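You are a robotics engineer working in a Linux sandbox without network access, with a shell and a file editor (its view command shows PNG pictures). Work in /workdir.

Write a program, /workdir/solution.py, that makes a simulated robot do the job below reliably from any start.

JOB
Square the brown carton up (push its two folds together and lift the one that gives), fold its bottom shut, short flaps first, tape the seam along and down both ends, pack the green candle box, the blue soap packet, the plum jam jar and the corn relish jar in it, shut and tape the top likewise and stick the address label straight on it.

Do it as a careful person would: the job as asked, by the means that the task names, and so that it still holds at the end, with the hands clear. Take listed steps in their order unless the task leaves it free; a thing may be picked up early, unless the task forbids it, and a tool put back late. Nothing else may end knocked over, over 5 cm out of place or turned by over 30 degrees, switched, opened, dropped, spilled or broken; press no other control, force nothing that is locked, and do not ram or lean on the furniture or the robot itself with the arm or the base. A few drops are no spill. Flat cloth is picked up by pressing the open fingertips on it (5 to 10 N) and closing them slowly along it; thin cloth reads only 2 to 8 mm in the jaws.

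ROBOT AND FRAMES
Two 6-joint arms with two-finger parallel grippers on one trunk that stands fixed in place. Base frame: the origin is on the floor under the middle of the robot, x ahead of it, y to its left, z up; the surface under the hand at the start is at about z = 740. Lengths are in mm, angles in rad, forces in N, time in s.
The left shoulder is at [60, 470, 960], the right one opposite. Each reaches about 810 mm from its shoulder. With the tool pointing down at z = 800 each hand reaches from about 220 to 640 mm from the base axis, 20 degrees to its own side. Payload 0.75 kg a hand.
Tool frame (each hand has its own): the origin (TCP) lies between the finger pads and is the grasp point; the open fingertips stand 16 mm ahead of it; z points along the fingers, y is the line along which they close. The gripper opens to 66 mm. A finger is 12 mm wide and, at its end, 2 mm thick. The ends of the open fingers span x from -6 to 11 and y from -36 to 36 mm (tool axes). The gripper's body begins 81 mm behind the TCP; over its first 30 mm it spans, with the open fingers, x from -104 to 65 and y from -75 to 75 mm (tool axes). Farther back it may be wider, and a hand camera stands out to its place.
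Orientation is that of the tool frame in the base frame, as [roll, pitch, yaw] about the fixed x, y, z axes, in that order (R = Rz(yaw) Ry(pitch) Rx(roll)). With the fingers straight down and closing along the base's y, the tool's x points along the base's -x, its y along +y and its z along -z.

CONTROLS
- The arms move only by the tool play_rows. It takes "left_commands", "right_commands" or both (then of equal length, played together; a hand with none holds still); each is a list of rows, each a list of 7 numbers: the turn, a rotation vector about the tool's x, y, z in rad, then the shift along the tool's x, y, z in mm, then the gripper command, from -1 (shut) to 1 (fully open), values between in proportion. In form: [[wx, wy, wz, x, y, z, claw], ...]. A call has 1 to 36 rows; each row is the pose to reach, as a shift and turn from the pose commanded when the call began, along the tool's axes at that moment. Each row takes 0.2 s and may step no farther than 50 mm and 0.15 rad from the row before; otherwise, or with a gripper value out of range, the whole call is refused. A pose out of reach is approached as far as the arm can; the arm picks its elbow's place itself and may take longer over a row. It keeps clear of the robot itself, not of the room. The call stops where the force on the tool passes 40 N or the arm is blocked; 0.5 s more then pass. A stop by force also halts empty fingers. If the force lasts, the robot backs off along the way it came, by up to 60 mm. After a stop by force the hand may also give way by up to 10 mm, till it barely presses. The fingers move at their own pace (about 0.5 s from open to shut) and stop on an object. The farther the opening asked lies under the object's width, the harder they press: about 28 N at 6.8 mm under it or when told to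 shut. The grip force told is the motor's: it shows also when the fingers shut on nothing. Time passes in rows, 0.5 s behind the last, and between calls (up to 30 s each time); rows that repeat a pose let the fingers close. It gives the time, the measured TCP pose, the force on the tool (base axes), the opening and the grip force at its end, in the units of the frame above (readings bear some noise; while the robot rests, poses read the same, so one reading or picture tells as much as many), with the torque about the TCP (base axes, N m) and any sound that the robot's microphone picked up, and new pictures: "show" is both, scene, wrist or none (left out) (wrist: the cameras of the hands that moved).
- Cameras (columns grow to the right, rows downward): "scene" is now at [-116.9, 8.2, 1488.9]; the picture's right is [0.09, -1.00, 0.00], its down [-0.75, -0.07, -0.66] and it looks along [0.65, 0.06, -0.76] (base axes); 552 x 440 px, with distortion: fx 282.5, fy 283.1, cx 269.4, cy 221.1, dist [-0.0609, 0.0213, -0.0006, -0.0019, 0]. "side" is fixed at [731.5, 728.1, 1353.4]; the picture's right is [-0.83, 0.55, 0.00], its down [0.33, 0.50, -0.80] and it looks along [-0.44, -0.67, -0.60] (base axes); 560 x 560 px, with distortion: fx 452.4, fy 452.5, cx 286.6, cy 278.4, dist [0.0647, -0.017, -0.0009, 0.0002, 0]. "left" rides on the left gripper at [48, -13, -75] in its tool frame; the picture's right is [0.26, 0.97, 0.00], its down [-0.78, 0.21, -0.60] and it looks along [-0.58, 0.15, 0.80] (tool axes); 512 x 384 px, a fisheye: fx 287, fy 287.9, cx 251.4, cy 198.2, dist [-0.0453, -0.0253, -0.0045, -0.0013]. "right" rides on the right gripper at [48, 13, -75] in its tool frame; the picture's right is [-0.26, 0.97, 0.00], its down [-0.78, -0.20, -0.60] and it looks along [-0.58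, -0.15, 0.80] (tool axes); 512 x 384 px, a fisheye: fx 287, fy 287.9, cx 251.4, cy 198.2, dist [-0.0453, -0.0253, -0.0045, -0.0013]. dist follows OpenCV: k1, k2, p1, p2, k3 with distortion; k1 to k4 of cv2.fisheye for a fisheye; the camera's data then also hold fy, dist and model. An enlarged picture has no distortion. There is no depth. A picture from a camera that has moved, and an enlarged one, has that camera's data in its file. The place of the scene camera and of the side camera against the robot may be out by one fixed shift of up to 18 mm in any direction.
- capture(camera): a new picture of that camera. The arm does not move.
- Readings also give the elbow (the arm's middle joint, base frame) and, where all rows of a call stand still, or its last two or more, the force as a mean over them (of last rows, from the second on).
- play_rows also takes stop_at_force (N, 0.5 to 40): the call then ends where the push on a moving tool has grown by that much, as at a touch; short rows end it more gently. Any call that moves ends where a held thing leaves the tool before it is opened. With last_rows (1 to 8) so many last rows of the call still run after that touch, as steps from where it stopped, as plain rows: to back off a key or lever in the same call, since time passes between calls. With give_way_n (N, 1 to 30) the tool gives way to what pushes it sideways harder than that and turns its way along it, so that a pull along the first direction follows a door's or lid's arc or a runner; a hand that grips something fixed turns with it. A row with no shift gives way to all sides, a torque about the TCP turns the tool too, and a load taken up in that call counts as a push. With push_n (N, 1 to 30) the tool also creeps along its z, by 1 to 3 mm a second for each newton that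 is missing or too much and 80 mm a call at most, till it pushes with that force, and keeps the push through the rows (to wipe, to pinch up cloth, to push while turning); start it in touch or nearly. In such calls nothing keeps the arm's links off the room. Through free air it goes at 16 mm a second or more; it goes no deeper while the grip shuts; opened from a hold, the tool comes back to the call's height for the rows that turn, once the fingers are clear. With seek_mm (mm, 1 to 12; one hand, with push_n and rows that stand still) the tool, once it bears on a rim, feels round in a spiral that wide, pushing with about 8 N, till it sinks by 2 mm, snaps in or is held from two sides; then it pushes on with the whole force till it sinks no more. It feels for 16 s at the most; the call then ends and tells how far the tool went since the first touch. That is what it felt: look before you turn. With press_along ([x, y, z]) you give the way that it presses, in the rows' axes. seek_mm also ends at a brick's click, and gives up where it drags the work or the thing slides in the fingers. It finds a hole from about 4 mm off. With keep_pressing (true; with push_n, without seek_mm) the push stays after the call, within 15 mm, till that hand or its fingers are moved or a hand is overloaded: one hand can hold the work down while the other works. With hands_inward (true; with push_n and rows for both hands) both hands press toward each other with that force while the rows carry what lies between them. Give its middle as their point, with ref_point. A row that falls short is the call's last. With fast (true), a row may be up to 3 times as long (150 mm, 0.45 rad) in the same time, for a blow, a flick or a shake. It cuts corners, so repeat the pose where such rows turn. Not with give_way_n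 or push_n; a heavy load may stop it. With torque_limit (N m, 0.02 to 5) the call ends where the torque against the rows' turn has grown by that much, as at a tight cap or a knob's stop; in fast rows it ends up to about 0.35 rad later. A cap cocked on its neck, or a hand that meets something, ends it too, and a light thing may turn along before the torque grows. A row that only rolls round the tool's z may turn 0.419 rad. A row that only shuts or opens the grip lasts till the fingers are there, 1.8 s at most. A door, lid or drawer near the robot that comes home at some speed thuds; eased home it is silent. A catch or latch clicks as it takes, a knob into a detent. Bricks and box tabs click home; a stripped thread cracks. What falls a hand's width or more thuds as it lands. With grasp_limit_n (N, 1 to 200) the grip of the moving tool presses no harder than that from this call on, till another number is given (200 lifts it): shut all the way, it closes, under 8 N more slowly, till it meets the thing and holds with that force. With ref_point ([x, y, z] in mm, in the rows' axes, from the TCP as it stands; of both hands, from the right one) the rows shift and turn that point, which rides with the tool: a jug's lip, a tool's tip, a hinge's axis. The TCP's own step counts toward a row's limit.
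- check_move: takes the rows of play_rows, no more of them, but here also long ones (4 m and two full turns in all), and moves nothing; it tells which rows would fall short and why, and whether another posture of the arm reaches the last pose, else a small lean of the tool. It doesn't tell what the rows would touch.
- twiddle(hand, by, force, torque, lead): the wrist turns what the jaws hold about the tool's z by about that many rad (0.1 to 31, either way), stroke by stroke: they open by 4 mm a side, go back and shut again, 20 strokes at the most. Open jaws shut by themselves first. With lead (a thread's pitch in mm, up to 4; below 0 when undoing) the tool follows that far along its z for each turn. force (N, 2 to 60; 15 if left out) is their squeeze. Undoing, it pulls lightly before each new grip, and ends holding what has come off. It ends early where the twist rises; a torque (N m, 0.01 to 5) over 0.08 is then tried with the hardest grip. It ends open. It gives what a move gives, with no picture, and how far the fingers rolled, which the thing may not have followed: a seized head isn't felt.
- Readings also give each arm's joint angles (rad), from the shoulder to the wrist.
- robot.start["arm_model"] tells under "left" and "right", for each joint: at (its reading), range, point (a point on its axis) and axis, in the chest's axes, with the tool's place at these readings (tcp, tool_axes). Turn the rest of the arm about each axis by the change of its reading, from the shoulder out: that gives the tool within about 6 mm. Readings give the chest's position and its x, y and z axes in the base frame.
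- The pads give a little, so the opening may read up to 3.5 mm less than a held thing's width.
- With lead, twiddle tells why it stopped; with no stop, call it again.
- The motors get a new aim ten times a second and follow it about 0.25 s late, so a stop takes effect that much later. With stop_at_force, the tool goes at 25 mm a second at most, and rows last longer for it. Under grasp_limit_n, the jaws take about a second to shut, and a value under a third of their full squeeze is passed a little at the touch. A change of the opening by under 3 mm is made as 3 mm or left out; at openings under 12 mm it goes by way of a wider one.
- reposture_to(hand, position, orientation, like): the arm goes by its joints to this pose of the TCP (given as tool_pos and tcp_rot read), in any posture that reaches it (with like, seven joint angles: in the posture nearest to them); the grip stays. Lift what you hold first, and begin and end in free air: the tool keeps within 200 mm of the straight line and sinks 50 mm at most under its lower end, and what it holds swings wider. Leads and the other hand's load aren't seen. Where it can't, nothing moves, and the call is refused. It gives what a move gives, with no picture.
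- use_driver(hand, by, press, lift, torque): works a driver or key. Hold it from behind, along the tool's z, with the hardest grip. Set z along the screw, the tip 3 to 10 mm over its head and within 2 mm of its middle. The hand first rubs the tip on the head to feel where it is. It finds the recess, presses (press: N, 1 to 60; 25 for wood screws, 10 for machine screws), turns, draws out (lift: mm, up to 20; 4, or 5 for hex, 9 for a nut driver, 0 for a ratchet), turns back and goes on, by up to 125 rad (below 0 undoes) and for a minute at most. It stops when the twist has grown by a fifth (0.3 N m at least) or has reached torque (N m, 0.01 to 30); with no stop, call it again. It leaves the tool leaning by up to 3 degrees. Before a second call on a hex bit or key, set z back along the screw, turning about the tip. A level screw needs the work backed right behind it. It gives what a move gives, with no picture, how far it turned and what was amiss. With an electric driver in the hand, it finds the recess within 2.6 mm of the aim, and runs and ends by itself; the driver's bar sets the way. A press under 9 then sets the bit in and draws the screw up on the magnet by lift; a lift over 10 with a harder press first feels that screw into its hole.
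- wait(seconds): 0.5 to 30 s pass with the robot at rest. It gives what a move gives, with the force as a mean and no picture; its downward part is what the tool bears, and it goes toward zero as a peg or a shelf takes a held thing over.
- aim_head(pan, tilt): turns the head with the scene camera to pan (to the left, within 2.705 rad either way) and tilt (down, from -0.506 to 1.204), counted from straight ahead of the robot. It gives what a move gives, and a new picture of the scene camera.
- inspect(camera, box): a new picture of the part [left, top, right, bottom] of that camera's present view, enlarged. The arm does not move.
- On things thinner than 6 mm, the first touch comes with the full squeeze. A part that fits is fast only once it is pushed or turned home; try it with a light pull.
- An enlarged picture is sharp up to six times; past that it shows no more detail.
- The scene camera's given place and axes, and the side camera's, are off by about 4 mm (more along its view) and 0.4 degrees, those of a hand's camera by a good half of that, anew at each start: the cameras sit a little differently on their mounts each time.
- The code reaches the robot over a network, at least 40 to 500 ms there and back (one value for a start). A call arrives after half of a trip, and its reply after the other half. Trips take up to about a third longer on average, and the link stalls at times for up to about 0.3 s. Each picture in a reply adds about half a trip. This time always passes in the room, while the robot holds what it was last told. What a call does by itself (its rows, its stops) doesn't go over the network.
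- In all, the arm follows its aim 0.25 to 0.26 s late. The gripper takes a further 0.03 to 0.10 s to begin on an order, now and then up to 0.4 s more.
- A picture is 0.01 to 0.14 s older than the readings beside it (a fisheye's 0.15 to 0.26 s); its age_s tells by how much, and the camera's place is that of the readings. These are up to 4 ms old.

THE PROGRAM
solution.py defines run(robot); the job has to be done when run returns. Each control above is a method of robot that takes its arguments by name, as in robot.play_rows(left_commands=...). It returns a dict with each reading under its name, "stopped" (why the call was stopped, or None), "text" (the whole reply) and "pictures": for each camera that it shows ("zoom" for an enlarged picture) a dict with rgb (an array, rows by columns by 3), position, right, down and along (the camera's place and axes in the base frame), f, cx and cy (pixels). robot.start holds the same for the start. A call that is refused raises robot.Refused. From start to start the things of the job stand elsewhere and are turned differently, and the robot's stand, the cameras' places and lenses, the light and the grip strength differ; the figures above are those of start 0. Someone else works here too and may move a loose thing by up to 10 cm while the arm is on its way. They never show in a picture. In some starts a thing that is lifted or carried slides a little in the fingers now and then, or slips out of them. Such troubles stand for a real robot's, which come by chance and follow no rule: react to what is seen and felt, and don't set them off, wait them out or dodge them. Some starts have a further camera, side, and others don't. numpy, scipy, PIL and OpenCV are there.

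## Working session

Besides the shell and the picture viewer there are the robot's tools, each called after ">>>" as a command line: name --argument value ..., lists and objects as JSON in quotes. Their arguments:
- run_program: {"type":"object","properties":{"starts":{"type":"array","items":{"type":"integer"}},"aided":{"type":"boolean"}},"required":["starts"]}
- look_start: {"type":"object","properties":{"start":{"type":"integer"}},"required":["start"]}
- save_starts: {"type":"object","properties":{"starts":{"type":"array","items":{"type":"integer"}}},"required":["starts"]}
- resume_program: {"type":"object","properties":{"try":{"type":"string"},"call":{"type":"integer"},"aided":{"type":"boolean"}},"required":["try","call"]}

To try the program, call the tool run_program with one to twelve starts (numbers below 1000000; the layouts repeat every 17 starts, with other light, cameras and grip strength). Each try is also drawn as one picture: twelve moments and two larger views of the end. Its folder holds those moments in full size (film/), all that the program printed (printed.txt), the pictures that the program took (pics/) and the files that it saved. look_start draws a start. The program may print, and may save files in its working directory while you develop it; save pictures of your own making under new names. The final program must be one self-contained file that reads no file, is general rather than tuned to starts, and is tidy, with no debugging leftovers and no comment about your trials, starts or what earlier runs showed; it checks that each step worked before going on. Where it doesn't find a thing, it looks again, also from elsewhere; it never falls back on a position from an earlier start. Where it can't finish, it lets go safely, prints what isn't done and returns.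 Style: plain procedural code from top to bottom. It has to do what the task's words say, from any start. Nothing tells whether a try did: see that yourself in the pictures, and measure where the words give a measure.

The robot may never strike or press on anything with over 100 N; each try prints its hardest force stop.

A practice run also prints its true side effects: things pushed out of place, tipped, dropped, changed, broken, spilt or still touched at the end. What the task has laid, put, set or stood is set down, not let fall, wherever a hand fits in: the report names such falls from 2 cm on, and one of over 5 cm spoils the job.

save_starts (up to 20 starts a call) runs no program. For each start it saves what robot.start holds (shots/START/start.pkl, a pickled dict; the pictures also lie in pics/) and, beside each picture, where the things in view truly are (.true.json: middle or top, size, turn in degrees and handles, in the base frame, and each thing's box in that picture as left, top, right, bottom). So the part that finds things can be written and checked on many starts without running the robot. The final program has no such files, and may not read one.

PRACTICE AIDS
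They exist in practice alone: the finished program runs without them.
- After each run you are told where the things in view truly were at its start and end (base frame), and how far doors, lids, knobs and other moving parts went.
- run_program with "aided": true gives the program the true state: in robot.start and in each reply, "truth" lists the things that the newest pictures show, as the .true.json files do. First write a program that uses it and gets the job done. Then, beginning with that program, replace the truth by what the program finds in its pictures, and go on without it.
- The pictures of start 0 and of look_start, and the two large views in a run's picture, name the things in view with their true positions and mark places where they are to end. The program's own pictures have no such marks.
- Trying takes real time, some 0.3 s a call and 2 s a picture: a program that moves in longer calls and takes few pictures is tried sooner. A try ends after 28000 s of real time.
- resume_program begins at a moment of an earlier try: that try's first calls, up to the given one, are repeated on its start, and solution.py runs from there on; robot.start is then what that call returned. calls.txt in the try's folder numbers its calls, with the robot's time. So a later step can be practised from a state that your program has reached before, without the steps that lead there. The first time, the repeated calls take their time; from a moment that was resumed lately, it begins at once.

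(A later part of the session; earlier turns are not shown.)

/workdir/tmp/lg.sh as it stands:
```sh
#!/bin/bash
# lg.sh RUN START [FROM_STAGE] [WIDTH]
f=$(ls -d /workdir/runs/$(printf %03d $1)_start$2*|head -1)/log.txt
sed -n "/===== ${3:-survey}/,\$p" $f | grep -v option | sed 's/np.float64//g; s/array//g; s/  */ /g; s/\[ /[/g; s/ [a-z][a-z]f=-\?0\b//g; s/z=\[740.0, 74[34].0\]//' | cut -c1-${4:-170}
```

```bash
cd /workdir && bash tmp/lg.sh 106 90 turn_top_up 260 | head -70; cat work3.py
```

```text
[319 644.2] ===== turn_top_up
[319 644.2] ===== turn_back()
[322 655.8] look [371. 18.] yaw 40 wall 91 m 0.88 err [2. -0. 0. 1.] bbf=90 fbf=90 lbf=94 rbf=94
[327 664.5] look [372. 18.] yaw 38 wall 91 m 0.86 err [1. -1. -0. 1.] bbf=90 fbf=90 lbf=94 rbf=94
[327 664.5] ===== turn_over()
[331 679.2] look [371. 18.] yaw 38 wall 91 m 0.86 err [0. -1. -0. 0.] bbf=90 fbf=90 lbf=94 rbf=94
[340 690.7] {'left': ([2.6, -3.4, -0. ]), 'right': ([2. , -2.5, -0. ])}
[340 690.7] clamped l: e=[1.9 -1.2 1.9] F=[-8. 11. 5.] gap=0/14N r: e=[-0.5 -1.7 -3.4] F=[-2. -11. 5.] gap=66/0N
[341 692.8] key 4 l: e=[0.7 -0.3 0.2] F=[-2. 2. -6.] gap=0/15N r: e=[-1.3 -0.8 -6.2] F=[9. -2. -4.] gap=66/0N
[342 692.8] true [372. 15.] yaw 37 wall 90 tilt=90 z=859 bbf=90 fbf=90 lbf=93 rbf=94
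[343 700.0] key 10 l: e=[0.2 -1.4 1.6] F=[-1. 3. 1.] gap=0/14N r: e=[-2.8 0.6 -4.7] F=[-3. -7. 2.] gap=66/0N
[344 700.0] true [238. 35.] yaw -62 wall 90 tilt=91 z=800 bbf=90 fbf=90 lbf=93
[345 707.2] key 16 l: e=[-1.8 -3.8 2.5] F=[-6. 10. 2.] gap=0/14N r: e=[0.8 -1.1 -2.7] F=[6. -7. -0.] gap=66/0N
[346 707.2] true [296. 159.] yaw -156 wall 90 tilt=92 z=748 bbf=90 fbf=90 lbf=92 rbf=92
[347 707.2] !! ['stopped in row 3 (left hand): the force on the tool passed its limit at 40 N (the readings are from after the stop); the commanded pose is now the measured one']
[347 709.2] TROUBLE stopped in row 3 (left hand): the force on the tool passed its limit at 40 N (the readings are from after the stop); the commanded pose is now the measured one turn_top_up:2316 g:2437 turn_over:1956 play:275
[356 736.5] marks [5831.]
[357 736.5] look [369. 2.] yaw 24 wall 90 m 0.71 err [72. -157. -180. -1.] 
[358 736.5] saw tape [454. 408. -90.] m 0.77 err [1. -6. -1.]
[358 736.5] saw candle [303. 424. -56.] m 0.65 err [2. -2. 5.]
[358 736.5] saw soap [306. 312. -115.] m 0.61 err [4. 1. -4.]
[358 736.5] saw jam [208. 403. -0.] m 0.63 err [3. -2. 0.]
[358 736.5] saw relish [207. 302. -0.] m 0.76 err [2. -3. 0.]
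[358 736.5] ===== turn_over()
[360 745.1] !! ["left hand out of reach, approached as far as the arm can: row 3 (row 3: the arm can't take that pose from this posture; short by 12.0 mm and 0.07 rad)"]
[363 758.1] look [369. 2.] yaw 24 wall 90 m 0.75 err [71. -158. 180. -0.] bbf=90 fbf=90 rbf=92
[371 768.3] {'left': ([2. , -4.7, -0. ]), 'right': ([-0., 0., 0.])}
[371 768.3] clamped l: e=[0.3 0.8 -0.4] F=[1. 2. -4.] gap=0/0N r: e=[-0. 0.1 -1.5] F=[6. -3. -2.] gap=66/0N
[372 770.3] key 4 l: e=[-1.2 0.7 -1.1] F=[-1. 4. -5.] gap=0/0N r: e=[-0.9 0.6 -1.9] F=[9. -3. -5.] gap=66/0N
[373 770.3] true [297. 159.] yaw -156 wall 90 tilt=90 z=776 bbf=90 btf=2 fbf=90 ftf=3 lbf=92 rbf=92
[374 777.5] key 10 l: e=[-1.3 -0.1 0.7] F=[1. 8. 1.] gap=0/0N r: e=[0. 0.3 -2. ] F=[6. -4. -4.] gap=66/0N
[375 777.5] true [243. 170.] yaw -148 wall 90 tilt=94 z=780 bbf=90 btf=4 fbf=90 ftf=3 lbf=92
[376 784.4] key 16 l: e=[8.4 0.8 9.7] F=[-3. 12. 8.] gap=0/0N r: e=[5.4 -0.6 10. ] F=[-2. -11. 8.] gap=66/0N
[377 784.4] true [348. 25.] yaw 10 wall 90 tilt=90 z=803 bbf=90 fbf=90 ftf=2 lbf=91 rbf=92
[379 788.7] look [449. 41.] yaw 3 wall 90 m 0.76 err [13. -174. -180. 1.] 
[379 788.7] ===== turn_for_taping2
[382 800.2] look [448. 41.] yaw 3 wall 90 m 0.76 err [12. -174. -180. 1.] 
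[388 813.5] TROUBLE the front flap is not between the fingers turn_for_taping:1448 draw_into_place:1426
[396 835.0] marks [6251.]
[397 835.0] look [448. 41.] yaw 3 wall 90 m 0.77 err [12. -175. -180. 1.] 
[398 835.0] saw tape [454. 409. -89.] m 0.81 err [1. -5. -0.]
[398 835.0] saw candle [303. 423. -57.] m 0.73 err [2. -3. 4.]
[398 835.0] saw soap [304. 308. -115.] m 0.63 err [2. -3. -4.]
[398 835.0] saw jam [207. 403. -0.] m 0.63 err [2. -2. 0.]
[398 835.0] saw relish [207. 302. -0.] m 0.77 err [2. -3. 0.]
[400 844.5] look [448. 41.] yaw 3 wall 90 m 0.78 err [13. -175. -180. 1.] 
[403 854.5] TROUBLE the front flap is not between the fingers turn_for_taping:1448 draw_into_place:1426
[411 872.4] marks [6275.]
[412 872.4] look [448. 41.] yaw 3 wall 90 m 0.77 err [12. -175. -180. 1.] 
[413 872.4] saw tape [454. 408. -90.] m 0.77 err [1. -6. -1.]
[413 872.4] saw candle [303. 424. -56.] m 0.67 err [2. -2. 5.]
[413 872.4] saw soap [305. 310. -116.] m 0.65 err [3. -1. -5.]
[413 872.4] saw jam [207. 403. -0.] m 0.67 err [2. -2. 0.]
[413 872.4] saw relish [207. 302. -0.] m 0.78 err [2. -3. 0.]
[415 881.8] look [448. 41.] yaw 3 wall 90 m 0.77 err [13. -174. -180. 0.] 
[418 891.7] TROUBLE the front flap is not between the fingers turn_for_taping:1448 draw_into_place:1426
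[426 909.7] marks [6289.]
[427 909.7] look [448. 43.] yaw 3 wall 90 m 0.75 err [12. -174. -180. 1.] 
[428 909.7] saw tape [454. 408. -89.] m 0.77 err [1. -6. -0.]
[428 909.7] saw candle [303. 424. -55.] m 0.65 err [2. -2. 6.]
[428 909.7] saw soap [303. 307. -114.] m 0.59 err [1. -4. -3.]
[428 909.7] saw jam [207. 403. -0.] m 0.63 err [2. -2. 0.]
[428 909.7] saw relish [207. 302. -0.] m 0.75 err [2. -3. 0.]
[430 919.1] look [448. 43.] yaw 3 wall 90 m 0.75 err [13. -174. -180. 1.] ftf=2
[433 929.0] TROUBLE the front flap is not between the fingers turn_for_taping:1448 draw_into_place:1426
[440 946.8] TROUBLE given up
[440 946.8] END
[441 946.8] true [436. 213.] yaw -177 wall 90 
[442 946.8] true [436. 213.] yaw -177 wall 90 


# --------------------------------------------------- turning over and packing

FLOOR = 2 * CARD + TABLE - RIM['upright']
# Where each good goes: a, b, height over the floor, its tilt as it is let go, the hand's pitch.
PLACES = {'green candle box': (38, -56, 0, 20, 0), 'blue soap packet': (38, -55, 40, 16, 0),
          'plum jam jar': (68, 20, 0, 0, 12), 'corn relish jar': (0, 20, 0, 0, -15)}


def flipping_keys(hand, aside, yaw, way, lead, swing, flip):
    """Two fingertips on one long wall roll the carton over; shut tips (way=0) are its pivot.

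    The tips hold on card only where they meet it nearly square.
    """
    start, first = WORLD['box']['middle'], yaw_of(WORLD['box']['u'])
    keys = []
    for share, angle, height in ((0, 0, 110), (0, 0, 145), (1, 0, 165), (1, 12, 175), (1, 28, 188), (1, 50, 190),
                                 (1, 70, 186), (1, 90, 178), (1, 110, 170), (1, 130, 163), (1, 150, 150),
                                 (1, 168, 128), (1, 183, 104), (1, 183, 72)):
        out = heading(first + share * (yaw - first) + 90 * SIDE[hand])
        point = start + share * (WORLD['station'] + aside * Y - start) + (SHORT / 2 + 3) * out + height * Z
        roll = way * (angle + lead)
        along, slant = turn(out, roll) @ np.cross(out, Z), 12 * cosd(roll) + swing * sind(roll)
        slant += 6 * cosd(roll) * (height < 100)
        keys.append(tips_at(point, axes(-turn(along, slant) @ out, flip * along), OPEN * abs(way)))
    return [shifted(keys[0], SIDE[hand] * out * box_axes()[1]) for out in (35, 8)] + keys


def turning_keys(side, swing, flip):
    R, way = slanting(swing - 90 * side, 50, flip), 85 * np.radians(yaw_of(WORLD['box']['u']) - STATION_YAW + 2)
    return [tips_at(at(85 * side, side * (SHORT / 2 + 9 + b), c), R, 0)
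            for b, c in ((30, 20), (15, -22), (-way, -22), (25, -10))]


def turn_back():
    """Push the long walls near opposite ends, until the right hand can meet its wall square."""
    keys = approach({h: lambda h=h: [turning_keys(SIDE[h], swing, flip) for swing in (0, -20) for flip in (1, -1)]
                     for h in HANDS}, look_at_carton)
    play({h: k[1:] for h, k in keys.items()}, step=7)
    set_box(u=heading(STATION_YAW))
    look_at_carton()


def turn_over():
    def options(hand, *place):
        ways = [(way, lead, swing) for lead in (15, 32) for swing in (6, -6) for way in (1, -1)]
        return [flipping_keys(hand, *place, *way, flip) for way in (ways if hand == 'right' else [(0, 0, 0)])
                for flip in (1, -1)]

    plan = max([(aside, yaw) for aside in (0, 25, 50) for yaw in (24, 12, 0)],
               key=lambda plan: sum(rate(h, options(h, *plan))[0] for h in HANDS))
    log('   option', plan)
    keys = approach({h: lambda h=h: options(h, *plan) for h in HANDS}, look_at_carton)
    n = box_axes()[1]
    inward = {h: -SIDE[h] * n for h in HANDS}
    play({h: k[1:2] for h, k in keys.items()}, step=15)
    before = {h: lag(h, inward[h]) for h in HANDS}
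    for _ in range(8):
        play({h: [shifted(aim(h), 4 * inward[h])] for h in HANDS})
        if sum(lag(h, inward[h]) - before[h] for h in HANDS) > 7 or DRY:
            break
    else:
        raise Trouble('the carton is not between the hands')
    fix = {h: n * ((pose(h)[0] - k[2][0]) @ n) for h, k in keys.items()}
    for h in HANDS:
        ARM[h]['force'] = 8 * inward[h]
    play({h: [shifted(k[2], fix[h])] * 2 for h, k in keys.items()})
    log(fix); note('clamped')
    for a, b in ((3, 4), (4, 10), (10, 16)):
        across = unit((keys['left'][b - 1][0] - keys['right'][b - 1][0]) * [1, 1, 0])
        for h in HANDS:
            inward[h] = -SIDE[h] * across
            ARM[h]['force'] = 8 * inward[h]
        play({h: [shifted(key, fix[h]) for key in k[a:b]] for h, k in keys.items()}, step=8, bend=5)
        note(f'key {b}'); peek()
    ease(*HANDS)
    play({h: [shifted(aim(h), up * Z - out * inward[h]) for out, up in ((12, 0), (18, 60), (45, 85))] for h in HANDS},
         step=10)
    set_box(state='upright', folds=[0, 0, 0, 0], wall=180 - WORLD['box']['wall'],
            middle=WORLD['station'] + plan[0] * Y, u=heading(plan[1]))
    look_at_carton()


def spreading_keys(side, swing, flip):
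    """The shut fingers lay a long flap outward from inside; it springs half way back."""
    R = slanting(swing - 90 * side, 30, flip)
    keys = [tips_at(on_long_flap(side, 0, 62, fold) - side * box_axes()[1] * 9 * cosd(fold), R, 0)
            for fold in (22, 10, 0, -15, -30, -45, -60, -75, -82)]
    return [shifted(keys[0], 70 * Z), *keys, shifted(keys[-1], 110 * Z)]


def spread_flaps():
    keys = approach({h: lambda h=h: [spreading_keys(SIDE[h], swing, flip) for swing in (0, 25, -25) for flip in (1, -1)]
                     for h in HANDS}, look_at_carton, ('carton',))
    play({h: k[1:-1] for h, k in keys.items()}, step=9)
    note('spread'); peek()
    play({h: k[-1:] for h, k in keys.items()}, step=14)
    set_box(folds=[-40, 0, -40, 0])
    look_at_carton()
    park('right')


def grip_on(name, yaw, pitch):
    """The key that has a good between the open jaws, with the camera's side toward yaw."""
    centre, height = WORLD['things'][name][0], GOODS[name][2]
    return tips_at(centre + (height / 2 - 6 - 0.57 * height) * Z, leaning(heading(yaw), pitch), OPEN)


def grips_on(name, pitch):
    yaws = range(0, 360, 30) if 'jar' in name else WORLD['things'][name][1] + np.array([0, 180])
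    return [grip_on(name, yaw, pitch) for yaw in yaws]


def take(name, options):
    keys = grip(name, options, GOODS[name][1])
    position, R, _ = keys[1]
    centre, half, turned = WORLD['blocks'].pop(name)
    ARM['left']['load'] = np.array([[*R.T @ (centre + s * (half[0] - half[1]) * turned[:, 0] - position),
                                     np.hypot(half[1], half[2])] for s in (1, -1)])
    return keys


def let_go(opening):
    ARM['left']['load'] = WORLD['held'] = None
    jaws('left', opening)


def room_at(name, point, low_keys):
    """How far a good at this point is from the carton's station and from the left hand at these keys."""
    half, turned = np.array(GOODS[name]) / 2, turn(Z, WORLD['things'][name][1])
    balls = hand_balls(0)
    station = block(WORLD['station'] + 14 * Y, [LONG + 80, SHORT + 84, 400], turn(Z, 39))
    return min(distance_to_block(point, station) - half[0],
               *[(distance_to_block(p + balls[:, :3] @ R.T, (point, half, turned)) - balls[:, 3]).min()
                 for p, R, _ in low_keys])


def free_place(name, low_keys):
    """The nearest place out of the way among the other things, and how high a good is lifted to it."""
    start, radius = WORLD['things'][name][0], np.hypot(*GOODS[name][:2]) / 2 - 8 * ('jar' in name)
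    front = min(WORLD['things'][good][0][0] for good in GOODS)
    gun = WORLD['things']['red tape gun'][0]
    found = []
    for x in np.arange(max(front, 240), gun[0], 15):
        for y in np.arange(start[1], gun[1] + 160, 15):
            place = np.array([x, y, start[2]])
            room = np.min([distance_to_block(np.linspace(start, place, 12), other) - radius
                           for key, other in WORLD['blocks'].items() if key != name], 0)
            lift = 7 if room.min() >= min(12, room[0]) else 85
            cost = (np.linalg.norm(place - start) + lift + 20 * max(0, 35 - room_at(name, place, low_keys))
                    + 20 * max(0, 35 - room[-1]))
            found.append((cost, place, lift))
    return min(found, key=lambda f: f[0])[1:]


def clear_goods():
    """Set those goods aside that stand where the carton is made up."""
    low_keys = [flipping_keys('left', 15, yaw, 0, 0, 0, 1)[-1] for yaw in (24, 34)]
    if WORLD['box']['wall'] < 60:
        low_keys += fold_path('left', [2], fold_ways()['left'])[1:3]
    for name in sorted(GOODS, key=lambda name: -WORLD['things'][name][0][1]):
        if room_at(name, WORLD['things'][name][0], low_keys) > 8:
            continue

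        def options():
            place, lift = free_place(name, low_keys)
            way = place - WORLD['things'][name][0]
            return [[shifted(k, 70 * Z), k, shifted(k, lift * Z, 0), (k[0] + way + lift * Z, turn(Z, swing) @ k[1], 0),
                     (k[0] + way, turn(Z, swing) @ k[1], 0)]
                    for swing in (0, 50) for pitch in (0, 12, -12) for k in grips_on(name, pitch)]

        keys = take(name, options)
        centre, yaw = WORLD['things'][name]
        place = centre + keys[-1][0] - keys[1][0]
        log('   option: slide', name, centre[:2], place[:2], (keys[2][0] - keys[1][0])[2], [round(room_at(name, p, low_keys)) for p in (centre, place)])
        move('left', *keys[2:], step=12)
        let_go(OPEN)
        set_thing(name, [*place[:2], yaw + angle_between(keys[1][1], keys[-1][1])])
        nudge('left', 80 * Z)


def packing_keys(name, offset):
    """Boxes go in tilted, so that the hand keeps off the back flap."""
    a, b, c, tilt, pitch = PLACES[name]
    u = WORLD['box']['u']
    keys = []
    for inward, up, least in ((1, 185, 20), (1, 110, 10), (0.5, 50, 0), (0.3, 6, 0), (0, 0, 0)):
        R = turn(u, -max(tilt, least)) @ leaning(u, pitch)
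        rise = GOODS[name][2] / 2 * cosd(tilt) + GOODS[name][1] / 2 * sind(tilt) + 4
        keys.append((at(a, b + inward * 1.6 * tilt, FLOOR + c + rise + up) + R @ offset, R, 0))
    return keys


def pack(name):
    keys = take(name, lambda: [[shifted(k, 70 * Z), k, shifted(k, 110 * Z, 0)]
                               for k in grips_on(name, PLACES[name][4])])
    note('gripped')
    offset = keys[1][1].T @ (keys[1][0] - WORLD['things'][name][0])
    move('left', keys[2], step=20)
    keys = approach({'left': lambda: [packing_keys(name, offset)]}, look_at_carton)['left']
    try:
        move('left', *keys[1:3], step=16)
        settle('left')
        move('left', *keys[3:], step=7)
    except Trouble as trouble:
        print(f'{name}: {trouble}')
    note('placed'); peek()
    if (pose('left')[0] - keys[-1][0])[2] > (27 if gap('left') > 20 else 60):
        raise Trouble(f'the {name} has not gone into its place')
    let_go(min(OPEN, GOODS[name][1] + 14))
    withdraw('left', 35, step=10)
    move('left', *[shifted(k, 0, aim('left')[2]) for k in keys[1::-1]], step=20)
    see_goods()
```

```bash
cd /workdir && cat core.py
```

```text
"""Make up a carton, pack it, tape it shut and label it.

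Lengths are in mm and angles in degrees; only joint angles are in rad.
A key is what a hand is to reach: (position, axes, opening of the jaws).
"""
import cv2
import numpy as np
from scipy.spatial.transform import Rotation

HANDS = ('left', 'right')
SIDE = {'left': 1.0, 'right': -1.0}
X, Y, Z = np.eye(3)
TABLE = 740.0
OPEN = 66.0
LIMITS = np.array([[-3.0, 3.0], [-1.78, 1.19], [0.07, 3.07],
                   [-3.0, 3.0], [-1.80, 2.16], [-3.0, 3.0]])
ELBOW = np.array([59.55, 0.0, 300.0])
UPPER_ARM, FOREARM, HAND = np.linalg.norm(ELBOW), 300.0, 199.7
CRANK = np.arctan2(ELBOW[0], ELBOW[2])
STIFFNESS = np.array([150, 265, 265, 60, 90, 22])  # N m per rad

LINK = {}   # the robot and its last reply
ARM = {}    # for each hand: its aim, its command and what it carries
WORLD = {}  # what has been seen


class Trouble(Exception):
    """A step did not work."""


# ---------------------------------------------------------------- geometry

def sind(a):
    return np.sin(np.radians(a))


def cosd(a):
    return np.cos(np.radians(a))


def unit(v):
    return np.asarray(v, float) / np.linalg.norm(v)


def turn(axis, degrees):
    return Rotation.from_rotvec(unit(axis) * np.radians(degrees)).as_matrix()


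def about_z(rad):
    c, s = np.cos(rad), np.sin(rad)
    return np.array([[c, -s, 0], [s, c, 0], [0, 0, 1.0]])


def about_y(rad):
    c, s = np.cos(rad), np.sin(rad)
    return np.array([[c, 0, s], [0, 1.0, 0], [-s, 0, c]])


def rotvec(R):
    return Rotation.from_matrix(R).as_rotvec()


def angle_between(A, B):
    return np.degrees(np.arccos(np.clip((np.trace(A.T @ B) - 1) / 2, -1, 1)))


def heading(yaw):
    return np.array([cosd(yaw), sind(yaw), 0.0])


def yaw_of(v):
    return np.degrees(np.arctan2(v[1], v[0]))


def axes(z, y):
    """Tool axes with the fingers along z, closing as nearly as can be along y."""
    z = unit(z)
    y = unit(y - z * (y @ z))
    return np.column_stack([np.cross(y, z), y, z])


def leaning(toward, lean, flip=1):
    """Fingers down, tips leaning one way and side by side; flip=1 turns the camera that way."""
    return axes(toward * sind(lean) - Z * cosd(lean), flip * np.cross(toward, Z))


def tips_at(point, R, opening, finger=0):
    """The key that puts one fingertip (finger=1 or -1, along y) or their middle at a point."""
    return point - R @ [2, finger * (opening / 2 + 1), 16], R, opening


def shifted(key, shift, opening=None):
    return key[0] + shift, key[1], key[2] if opening is None else opening


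def blend(a, b, t):
    R = a[1] @ Rotation.from_rotvec(rotvec(a[1].T @ b[1]) * t).as_matrix()
    return a[0] + (b[0] - a[0]) * t, R, b[2]


def divide(paths, step, bend):
    """Cut paths that are played together into steps of at most that length and angle."""
    out = {h: [] for h in paths}
    for i in range(1, len(next(iter(paths.values())))):
        size = max(max(np.linalg.norm(p[i][0] - p[i - 1][0]) / step,
                       angle_between(p[i][1], p[i - 1][1]) / bend) for p in paths.values())
        n = max(1, int(np.ceil(size - 1e-6)))
        for h, p in paths.items():
            out[h] += [blend(p[i - 1], p[i], (j + 1) / n) for j in range(n)]
    return out


# -------------------------------------------------------------- kinematics

def shoulder(hand):
    return np.array([60.0, 470.0 * SIDE[hand], 960.0])


def forward(hand, q):
    s = -SIDE[hand]
    waist = about_z(s * q[0])
    fore = waist @ about_y(q[1] + q[2])
    R = fore @ about_z(s * q[3]) @ about_y(q[4]) @ about_z(s * q[5])
    return shoulder(hand) + waist @ about_y(q[1]) @ ELBOW + FOREARM * fore[:, 2] + HAND * R[:, 2], R


def joint_margin(q):
    return min((q - LIMITS[:, 0]).min(), (LIMITS[:, 1] - q).min())


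def postures(hand, position, R):
    """The joint angles, within their ranges, that give this pose."""
    s = -SIDE[hand]
    w = position - HAND * R[:, 2] - shoulder(hand)
    d = np.linalg.norm(w)
    if not 60 < d < UPPER_ARM + FOREARM - 1:
        return []
    waist = np.arctan2(w[1], w[0])
    pitch = np.arctan2(np.hypot(w[0], w[1]), w[2])
    upper = pitch - CRANK - np.arccos((UPPER_ARM**2 + d * d - FOREARM**2) / (2 * UPPER_ARM * d))
    fore = pitch + np.arccos((FOREARM**2 + d * d - UPPER_ARM**2) / (2 * FOREARM * d))
    M = (about_z(waist) @ about_y(fore)).T @ R
    found = [np.array([s * waist, upper, fore - upper, s * np.arctan2(k * M[1, 2], k * M[0, 2]),
                       k * np.arccos(np.clip(M[2, 2], -1, 1)),
                       s * np.arctan2(k * M[2, 1], -k * M[2, 0])]) for k in (1, -1)]
    return [q for q in found if joint_margin(q) > 0]


def inverse(hand, position, R, near):
    return min(postures(hand, position, R), key=lambda q: np.abs(q - near).sum(), default=None)


def levers(hand, q):
    """How many metres the TCP moves for a radian of each joint."""
    return np.array([forward(hand, q + d)[0] for d in np.eye(6) / 1000]) - forward(hand, q)[0]


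def softness(q):
    """How far each joint trails its command through friction, and how far it sags."""
    reach = UPPER_ARM * np.sin(q[1] + CRANK) + FOREARM * np.sin(q[1] + q[2])
    return (np.array([4, 11 + 0.021 * reach, 9.5, 4, 6, 4]) / 1000,
            np.array([0, 0.07 * (reach - 235), 0, 0, 3, 0]) / 1000)


# ---------------------------------------------------------------- readings

def joints(hand):
    return np.delete(np.array(LINK['reply'][hand + '_joint angles'], float), 2) + ARM[hand]['offset']


def reading(hand):
    reply = LINK['reply']
    return (np.array(reply[hand + '_tool_pos'], float),
            Rotation.from_euler('xyz', reply[hand + '_tcp_rot']).as_matrix())


def pose(hand):
    """Where the hand truly is: its reading, put right for the joints' offsets."""
    (position, R), true = reading(hand), forward(hand, joints(hand))
    read = forward(hand, joints(hand) - ARM[hand]['offset'])
    return position + true[0] - read[0], true[1] @ read[1].T @ R


def gap(hand):
    return LINK['reply'][hand + '_finger_gap']


def aim(hand):
    return ARM[hand]['aim']


def lag(hand, direction):
    """How far the hand stays behind its aim: a measure of how hard it presses."""
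    return (aim(hand)[0] - pose(hand)[0]) @ direction


def push(hand, direction):
    return -np.array(LINK['reply'][hand + '_contact_force']) @ direction


def give(hand, direction):
    """How many mm the hand gives way to a newton."""
    return 1000 * np.sum((levers(hand, ARM[hand]['q']) @ direction)**2 / STIFFNESS)


def read_posture(hand):
    q = inverse(hand, *pose(hand), joints(hand))
    return joints(hand) if q is None else q


# ------------------------------------------------------------------ motion

def adopt(hand):
    """Take the measured pose for the commanded one, as the robot does after a stop."""
    arm, q = ARM[hand], read_posture(hand)
    friction, sag = softness(q)
    arm.update(command=reading(hand), aim=(*pose(hand), arm['aim'][2]), q=q, target=q + arm['bias'],
               slack=np.clip((sag - arm['bias']) / friction, -1, 1))


def connect(robot):
    LINK.update(robot=robot, reply=robot.start)
    for hand in HANDS:
        ARM[hand] = {'aim': (None, None, OPEN), 'bias': np.zeros(6), 'offset': np.zeros(6),
                     'friction': np.array([1, 1, 0.8, 1, 0.9, 1]), 'load': None, 'force': np.zeros(3)}
        adopt(hand)


def commands_for(hand, keys):
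    """Commands that lead the soft joints through the keys, and the arm's state after them."""
    arm = dict(ARM[hand])
    out = [(*arm['command'], arm['aim'][2])]
    for position, R, opening in keys:
        q = inverse(hand, position, R, arm['q'])
        if q is None or np.abs(q - arm['q']).max() > 0.7:
            raise Trouble(f'the {hand} hand cannot reach {position.round()}')
        target = q + arm['bias']
        slack = np.clip(arm['slack'] + (target - arm['target']) / 0.001, -1, 1)
        arm.update(q=q, target=target, slack=slack, aim=(position, R, opening))
        friction, sag = softness(q)
        strain = levers(hand, q) @ arm['force'] / STIFFNESS if arm['force'].any() else 0
        lead = arm['friction'] * friction * slack - sag + strain
        out.append((*forward(hand, target - arm['offset'] + lead), opening))
    return out, arm


def play(keys, step=25.0, bend=6.0, **options):
    """Move through {hand: [key, ...]}, by at most step mm and bend degrees a row."""
    count = max(len(k) for k in keys.values())
    wanted = divide({h: [aim(h), *k, *[k[-1]] * (count - len(k))] for h, k in keys.items()},
                    step, bend)
    planned = {h: commands_for(h, k) for h, k in wanted.items()}
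    path = divide({h: p[0] for h, p in planned.items()}, 49.0, 8.45)
    total = len(next(iter(path.values())))
    size = int(np.ceil(total / np.ceil(total / 36)))
    ARM.update({h: p[1] for h, p in planned.items()})
    for first in range(0, total, size):
        rows = {}
        for h in path:
            p0, R0 = ARM[h]['command']
            part = path[h][first:first + size]
            rows[h + '_commands'] = [[*map(float, (*rotvec(R0.T @ R), *R0.T @ (p - p0))),
                                      float(np.clip(w / 33 - 1, -1, 1))] for p, R, w in part]
            ARM[h]['command'] = part[-1][:2]
        reply = LINK['reply'] = LINK['robot'].play_rows(**rows, **options)
        LINK['heard'] = LINK.get('heard', '') + ''.join(
            line for line in reply['text'].split('\n') if 'heard' in line)
        short = [h for h in path if h + ' hand out of reach' in reply['text']]
        for h in path if reply['stopped'] else short:
            adopt(h)
        if short:
            raise Trouble(f'the {short[0]} hand fell short')
        if reply['stopped']:
            if 'held thing' not in reply['stopped'] or any(ARM[h]['load'] is not None for h in path):
                raise Trouble(reply['stopped'])
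            row = first + int(reply['stopped'].split('row ')[1].split()[0].strip(':')) - 1
            return play({h: k[row * len(k) // total:] for h, k in wanted.items()},
                        step, bend, **options)


def move(hand, *keys, **options):
    play({hand: keys}, **options)


def nudge(hand, shift, opening=None, **options):
    move(hand, shifted(aim(hand), shift, opening), **options)


def withdraw(hand, distance, **options):
    nudge(hand, -distance * aim(hand)[1][:, 2], **options)


def jaws(hand, opening, **options):
    move(hand, *[shifted(aim(hand), 0, opening)] * 3, **options)


def settle(*hands):
    """Correct the joints until the hands stand where they are aimed.

    What a joint is off after it has turned back is half put down to its friction.
    """
    before = {h: ARM[h]['slack'] for h in hands}
    for _ in range(3):
        off = [h for h in hands if np.linalg.norm(pose(h)[0] - aim(h)[0]) > 1.6
               or angle_between(pose(h)[1], aim(h)[1]) > 1.2]
        if not off:
            return
        for hand in off:
            arm, error = ARM[hand], ARM[hand]['q'] - read_posture(hand)
            error[np.abs(error) < 0.0015] = 0
            share, before[hand] = np.where(arm['slack'] * before[hand] < 0, 0.5, 0.05), arm['slack']
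            bias = np.clip(arm['bias'] + (1 - share) * error, -0.04, 0.04)
            arm.update(friction=np.clip(arm['friction'] + share * error * arm['slack'] / softness(arm['q'])[0], 0.4, 1.5),
                       bias=bias, target=arm['q'] + bias, slack=np.where(error, np.sign(error), arm['slack']))
        play({h: [aim(h)] for h in off})


def rest(hand):
    """Aim at where the hand is, so that the joints' friction holds it there."""
    command = ARM[hand]['command']
    adopt(hand)
    ARM[hand].update(command=command, slack=np.zeros(6))
    move(hand, aim(hand))


def feel(directions, reach, step=3.0):
    """Step along {hand: direction} until each hand meets something; say whether they did."""
    def effort(hand):
        return np.array([lag(hand, directions[hand]) / 3.5, push(hand, directions[hand]) / 7])

    least = {h: effort(h) for h in directions}
    for _ in range(int(reach / step)):
        play({h: [shifted(aim(h), step * directions[h])] for h in least})
        least = {h: np.minimum(e, effort(h)) for h, e in least.items()}
        for hand in [h for h, e in least.items() if (effort(h) - e).sum() > 1.5]:
            del least[hand]
            rest(hand)
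        if not least:
            break
    return not least


def bear(hand, force, direction=-Z):
    """Press with that many newtons, also through the moves that follow, until ease is called."""
    for _ in range(6):
        lack = force - push(hand, direction)
        if abs(lack) < 2.5:
            return
        ARM[hand]['force'] = np.clip(ARM[hand]['force'] @ direction + 0.8 * lack, -20, force + 12) * direction
        move(hand, aim(hand))


def ease(*hands):
    for hand in hands:
        ARM[hand]['force'] = np.zeros(3)


# ---------------------------------------------------------------- planning

def block(centre, size, R=np.eye(3)):
    return np.asarray(centre, float), np.asarray(size, float) / 2, R


def distance_to_block(points, thing):
    centre, half, R = thing
    d = np.abs((points - centre) @ R) - half
    return np.linalg.norm(np.maximum(d, 0), axis=-1) + np.minimum(d.max(-1), 0)


ROOM = {'table': block([500, 0, TABLE - 100], [2000, 3000, 200]),
        'stand': block([-5, 0, 790], [400, 1400, 116])}


def hand_balls(opening):
    """Balls (x, y, z, radius) that stand for the hand, in tool axes."""
    finger = ((-3, 2, 13, 3), (8, 2, 13, 3), (-5, 4, 0, 6), (9, 4, 0, 6), (-10, 7, -20, 8),
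              (11, 7, -20, 8), (-17, 13, -42, 10), (13, 13, -42, 10), (0, 12, -62, 16))
    balls = [(x, s * (opening / 2 + y), z, r) for s in (1, -1) for x, y, z, r in finger]
    balls += [(x, s * y, -87, 14) for s in (1, -1) for x in (-10, 10) for y in (12, 37, 62)]
    balls += [(49, 0, -75, 16), (-45, 0, -110, 15), (-76, 0, -103, 25), (-100, 0, -103, 25),
              (0, 0, -122, 33), (0, 0, -160, 33), (0, 0, -200, 33)]
    return np.array(balls, float)


def arm_balls(hand, Q, opening):
    """Centres and radii of the balls that stand for the arm and its load in the postures Q."""
    Q, s = np.atleast_2d(Q), -SIDE[hand]
    upper = Rotation.from_euler('ZY', np.c_[s * Q[:, 0], Q[:, 1]])
    fore = Rotation.from_euler('ZY', np.c_[s * Q[:, 0], Q[:, 1] + Q[:, 2]])
    R = (fore * Rotation.from_euler('ZYZ', np.c_[s * Q[:, 3], Q[:, 4], s * Q[:, 5]])).as_matrix()
    elbow = (shoulder(hand) + upper.apply(ELBOW))[:, None]
    wrist = elbow + fore.apply(FOREARM * Z)[:, None]
    balls = hand_balls(opening)
    if ARM[hand]['load'] is not None:
        balls = np.vstack([balls, ARM[hand]['load']])
    t = np.arange(1, 7)[None, :, None] / 6
    centres = [wrist + np.einsum('nij,mj->nmi', R, balls[:, :3] + HAND * Z),
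               wrist + (elbow - wrist) * t, elbow + (shoulder(hand) - elbow) * t[:, :3]]
    return np.concatenate(centres, 1), np.r_[balls[:, 3], 40, 40, 28, 28, 30, 40, 35, 35, 35]


def clearances(hand, Q, opening, skip=()):
    """For each thing, how far the arm keeps from it in each of the postures Q."""
    centres, radii = arm_balls(hand, Q, opening)
    out = {}
    for name, thing in {**ROOM, **WORLD['blocks']}.items():
        if name not in skip:
            out[name] = (distance_to_block(centres, thing) - radii).min(1)
    if 'arm' not in skip:
        other = HANDS[hand == 'left']
        theirs, their_radii = arm_balls(other, ARM[other]['q'], aim(other)[2])
        d = np.linalg.norm(centres[:, :, None] - theirs, axis=3) - radii[:, None] - their_radii
        out['arm'] = d.min((1, 2)) - 10
    return out


def clearance(hand, Q, opening, skip=()):
    return np.array(list(clearances(hand, Q, opening, skip).values()))


def trace(hand, keys, q):
    """The postures along the keys from q on, or None where the arm cannot follow."""
    out = [q]
    for position, R, _ in divide({hand: keys}, 30, 7)[hand]:
        q = inverse(hand, position, R, out[-1])
        if q is None or np.abs(q - out[-1]).max() > 0.6:
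            return None
        out.append(q)
    return np.array(out)


def rate(hand, options, skip=('carton', 'arm'), held=False):
    """Of some lists of keys, the one with most to spare: its marks, number and first posture.

    With held, the arm has to begin in the kind of posture that it has now.
    """
    found = [(-1000, None, None)]
    for i, keys in enumerate(options):
        for q in postures(hand, *keys[0][:2]):
            change = np.abs(q - ARM[hand]['q'])
            Q = None if held and change[3:].max() > 1.5 else trace(hand, keys, q)
            if Q is None:
                continue
            room = clearances(hand, Q, max(k[2] for k in keys), skip)
            room['table'] = 2.5 * room['table'] + 15
            room = np.min(list(room.values()))
            spare = min(0.2, *map(joint_margin, Q))
            bent = min(0.35, np.abs(Q[:, 4]).min(), 1.5 * (Q[:, 2].min() - CRANK))
            found.append((50 * spare + 30 * bent + min(room, 15) - 0.25 * change.sum() - 0.1 * i, i, q))
    return max(found, key=lambda f: f[0])


def choose(hand, options, skip=('carton', 'arm'), held=False):
    _, number, q = rate(hand, options, skip, held)
    if q is None:
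        raise Trouble(f'the {hand} hand cannot reach {options[0][0][0].round()}')
    return number, q


def room_along(hand, keys, thing):
    """How far the arm keeps from a thing along the keys."""
    Q = trace(hand, keys, choose(hand, [keys])[1])
    return clearances(hand, Q, max(k[2] for k in keys))[thing].min()


def joint_line(a, b):
    """Postures from a to b; while the wrist is nearly straight, it is the only joint to move."""
    nodes = [a, b]
    if a[4] * b[4] < 0 or abs(a[4]) < 0.1:
        q = a if abs(a[4]) < 0.25 else a + (b - a) * a[4] / (a[4] - b[4])
        nodes[1:1] = [np.r_[q[:4], np.clip(end[4], -0.25, 0.25), q[5]] for end in (a, b)]
    line = np.vstack([np.linspace(p, q, int(max(*np.abs(q - p) / 0.07, np.abs(q - p)[:3].sum() / 0.1)) + 2)[1:]
                      for p, q in zip(nodes, nodes[1:])])
    return line[np.abs(line[:, 4]) > 0.001]


def free_way(hand, goal, opening):
    """Postures that lead round the things to the goal posture."""
    start, rng, best = ARM[hand]['q'], np.random.default_rng(0), None
    room_start, room_goal = clearance(hand, [start, goal], opening).T[:, :, None] - 2
    for i in range(500):
        spread = min(0.5, 0.1 + i / 300) * np.array([0.7, 0.6, 0.7, 1, 1, 1])
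        vias = [np.clip(start + (goal - start) * t + rng.normal([0, -0.15, 0, 0, 0, 0], spread),
                        LIMITS[:, 0] + 0.1, LIMITS[:, 1] - 0.1)
                for t in ([], [0.5], [0.1, 0.9])[min(i, 1 + i % 2)]]
        nodes = [start, *vias, goal]
        path = np.vstack([joint_line(a, b) for a, b in zip(nodes, nodes[1:])])
        need = np.minimum(25, np.minimum(room_start + 60 * np.abs(path - start).max(1),
                                         room_goal + 60 * np.abs(path - goal).max(1)))
        lack = max(0, (need - clearance(hand, path, opening)).max())
        twist = np.abs(np.diff(path[:, 3]))[np.abs(path[1:, 4]) < 0.2].sum()
        cost = len(path) + 20 * lack + 8 * twist
        if best is None or cost < best[0]:
            best = cost, lack, path
        if best[1] == 0 and (i == 0 or i > 40):
            break
    if best[1] > 15:
        raise Trouble(f'no free way for the {hand} hand')
    return best[2]


def travel(hand, goal, opening, step=48):
    """Go round the things to the goal posture."""
    ARM[hand]['bias'] = np.zeros(6)
    for _ in range(5):
        path = free_way(hand, goal, max(opening, aim(hand)[2]))
        try:
            move(hand, *[(*forward(hand, q), opening) for q in path], step=step, bend=8)
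        except Trouble as trouble:
            if 'fell short' not in str(trouble):
                raise
        if np.abs(joints(hand) - goal).max() < 0.3:
            return
        ARM[hand]['q'] = read_posture(hand)
    raise Trouble(f'the {hand} arm does not take the posture')


def approach(options, look, skip=('carton', 'arm')):
    """Bring each hand to the start of its best list of keys, look again, and return the lists.

    options gives each hand a function that makes the lists from what was last seen.
    """
    for _ in range(4):
        picked = {}
        for hand, make in options.items():
            lists = make()
            picked[hand], q = choose(hand, lists, skip)
            travel(hand, q, lists[picked[hand]][0][2])
        look()
        keys = {hand: make()[picked[hand]] for hand, make in options.items()}
        if all(np.linalg.norm(k[0][0] - aim(h)[0]) < 18 and trace(h, k, ARM[h]['q']) is not None
               for h, k in keys.items()):
            play({h: k[:1] for h, k in keys.items()})
            settle(*keys)
            return keys
    raise Trouble('the work does not stay put')


def bend_elbow(hand):
    """An outstretched arm has to be drawn in by its joints."""
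    q = joints(hand) - ARM[hand]['offset']
    q = q + (0.8 - q[2]) * np.array([0, -0.6, 1, 0, -0.4, 0])
    position, R = forward(hand, q)
    LINK['reply'] = LINK['robot'].reposture_to(hand=hand, position=position.tolist(), like=np.insert(q, 2, 0).tolist(),
                                               orientation=Rotation.from_matrix(R).as_euler('xyz').tolist())
    adopt(hand)


def park(*hands):
    """Stand clear of the work and of the head camera's view."""
    for hand in hands:
        if joints(hand)[2] < CRANK + 0.18:
            bend_elbow(hand)
        out = heading(15 * SIDE[hand])
        position = shoulder(hand) + 260 * out + 130 * Z
        q = max(postures(hand, position, leaning(out, 0, -1)), key=joint_margin)
        travel(hand, q, aim(hand)[2])
```

```bash
cd /workdir && sed -n 343,360p runs/106_start90/calls.txt | cut -c1-300; cat tmp/frc.py; cat tmp/tc.py; cat tmp/pic.py; ls runs/106_start90/pics | sed -n 1,400p | tr '\n' ' ' | cut -c1-3000
```

```text
343 700.0 s play_rows
344 700.5 s inspect
345 707.2 s play_rows
346 707.7 s inspect
347 709.2 s play_rows
348 710.8 s play_rows
349 712.5 s play_rows
350 714.1 s play_rows
351 715.8 s play_rows
352 720.6 s play_rows
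353 725.4 s play_rows
354 731.1 s play_rows
355 736.5 s play_rows
356 736.9 s inspect
357 737.6 s inspect
358 738.4 s inspect
359 745.1 s play_rows
360 746.7 s play_rows
"""frc.py RUN START first last"""
import sys,pickle,glob,numpy as np
np.set_printoptions(precision=1,suppress=True,linewidth=200)
d=glob.glob(f'/workdir/runs/{int(sys.argv[1]):03d}_start{sys.argv[2]}')[0]; f=open(d+'/forces.pkl','rb')
while True:
    try: c,r=pickle.load(f)
    except EOFError: break
    if int(sys.argv[3])<=c<=int(sys.argv[4]): print(c,*[f"{h[0]} p={np.array(v[2]).round()} d={v[0][0]-v[2]} F={v[4]}" for h,v in r.items() if len(sys.argv)<6 or h[0]==sys.argv[5]])
"""tc.py RUN START first last : true carton at each picture"""
import sys; sys.path.insert(0,'/workdir/tmp')
from tp import *
run,start,a,b=map(int,sys.argv[1:5]); d=glob.glob(f'/workdir/runs/{run:03d}_start{start}')[0]
for call,stage,truth,arms,box in unpickle(d+'/truth.pkl'):
    if a<=call<=b:
        WORLD['box']=box; LINK['last_truth']=truth; t=true_carton(); g={x['name']:x for x in truth}.get('red tape gun')
        print(call,stage,*( [where(t[0])[:2].round(),round(yaw_of(t[1])),t[3]] if t else []), *([where(np.array(g['centre'])).round(),g['yaw'],g['tilt']] if g else []),round(arms['left'][1],1))
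"""pic.py RUN START COLS SCALE call... : montage of the zooms taken at those calls"""
import sys,glob; sys.path.insert(0,'/workdir/tmp'); from mont import mont
def files(run,start,calls):
    d=glob.glob(f'/workdir/runs/{int(run):03d}_start{start}')[0]; L=[l.split() for l in open(d+'/calls.txt')]
    cs=[int(l[0]) for l in L if l[3] in('inspect','capture','aim_head')]; fs=[f for f in sorted(glob.glob(d+'/pics/*.png')) if '/000_' not in f]
    m=dict(zip(cs[::-1],fs[::-1])); return [m[min(m,key=lambda k:abs(k-int(c)))] for c in calls]
if __name__=='__main__': mont(files(sys.argv[1],sys.argv[2],sys.argv[5:]),int(sys.argv[3]),'/workdir/tmp/m.png',float(sys.argv[4]))
000_left.json 000_left.png 000_right.json 000_right.png 000_scene.json 000_scene.png 000_side.json 000_side.png 003_scene.json 003_scene.png 004_zoom.json 004_zoom.png 005_zoom.json 005_zoom.png 006_zoom.json 006_zoom.png 007_zoom.json 007_zoom.png 008_zoom.json 008_zoom.png 014_left.json 014_left.png 018_left.json 018_left.png 022_left.json 022_left.png 028_left.json 028_left.png 032_left.json 032_left.png 039_right.json 039_right.png 043_right.json 043_right.png 049_right.json 049_right.png 053_right.json 053_right.png 057_right.json 057_right.png 060_zoom.json 060_zoom.png 061_zoom.json 061_zoom.png 062_zoom.json 062_zoom.png 063_zoom.json 063_zoom.png 064_zoom.json 064_zoom.png 067_zoom.json 067_zoom.png 085_zoom.json 085_zoom.png 088_zoom.json 088_zoom.png 105_zoom.json 105_zoom.png 109_zoom.json 109_zoom.png 146_zoom.json 146_zoom.png 153_zoom.json 153_zoom.png 159_zoom.json 159_zoom.png 162_zoom.json 162_zoom.png 164_zoom.json 164_zoom.png 167_zoom.json 167_zoom.png 174_zoom.json 174_zoom.png 176_zoom.json 176_zoom.png 179_zoom.json 179_zoom.png 190_zoom.json 190_zoom.png 193_zoom.json 193_zoom.png 195_zoom.json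 195_zoom.png 201_zoom.json 201_zoom.png 203_zoom.json 203_zoom.png 211_zoom.json 211_zoom.png 216_zoom.json 216_zoom.png 225_zoom.json 225_zoom.png 227_zoom.json 227_zoom.png 232_zoom.json 232_zoom.png 235_zoom.json 235_zoom.png 245_zoom.json 245_zoom.png 249_zoom.json 249_zoom.png 255_zoom.json 255_zoom.png 261_zoom.json 261_zoom.png 265_left.json 265_left.png 276_zoom.json 276_zoom.png 280_zoom.json 280_zoom.png 293_zoom.json 293_zoom.png 299_zoom.json 299_zoom.png 303_zoom.json 303_zoom.png 319_zoom.json 319_zoom.png 321_zoom.json 321_zoom.png 326_zoom.json 326_zoom.png 328_zoom.json 328_zoom.png 333_zoom.json 333_zoom.png 350_zoom.json 350_zoom.png 360_left.json 360_left.png 363_zoom.json 363_zoom.png 364_zoom.json 364_zoom.png 367_zoom.json 367_zoom.png 373_zoom.json 373_zoom.png 377_zoom.json 377_zoom.png 389_zoom.json 389_zoom.png 391_zoom.json 391_zoom.png 393_zoom.json 393_zoom.png 404_zoom.json 404_zoom.png 405_zoom.json 405_zoom.png 406_zoom.json 406_zoom.png 411_zoom.json 411_zoom.png 422_zoom.json 422_zoom.png 424_zoom.json 424_zoom.png 426_zoom.json 426_zoom.png 428_zoom.json 428_zoom.png 431_zoom.json 431_zoom.png 446_zoom.json 446_zoom.png 447_zoom.json 447_zoom.png 448_zoom.json 448_zoom.png 450_zoom.json 450_zoom.png 462_zoom.json 462_zoom.png 463_zoom.json 463_zoom.png 464_zoom.json 464_zoom.png 466_zoom.json 466_zoom.png 478_zoom.json 478_zoom.png 479_zoom.json 479_zoom.png 480_zoom.json 480_zoom.png 482_zoom.json 482_zoom.png 493_zoom.json 493_zoom.png 494_zoom.json 494_zoom.png 
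```

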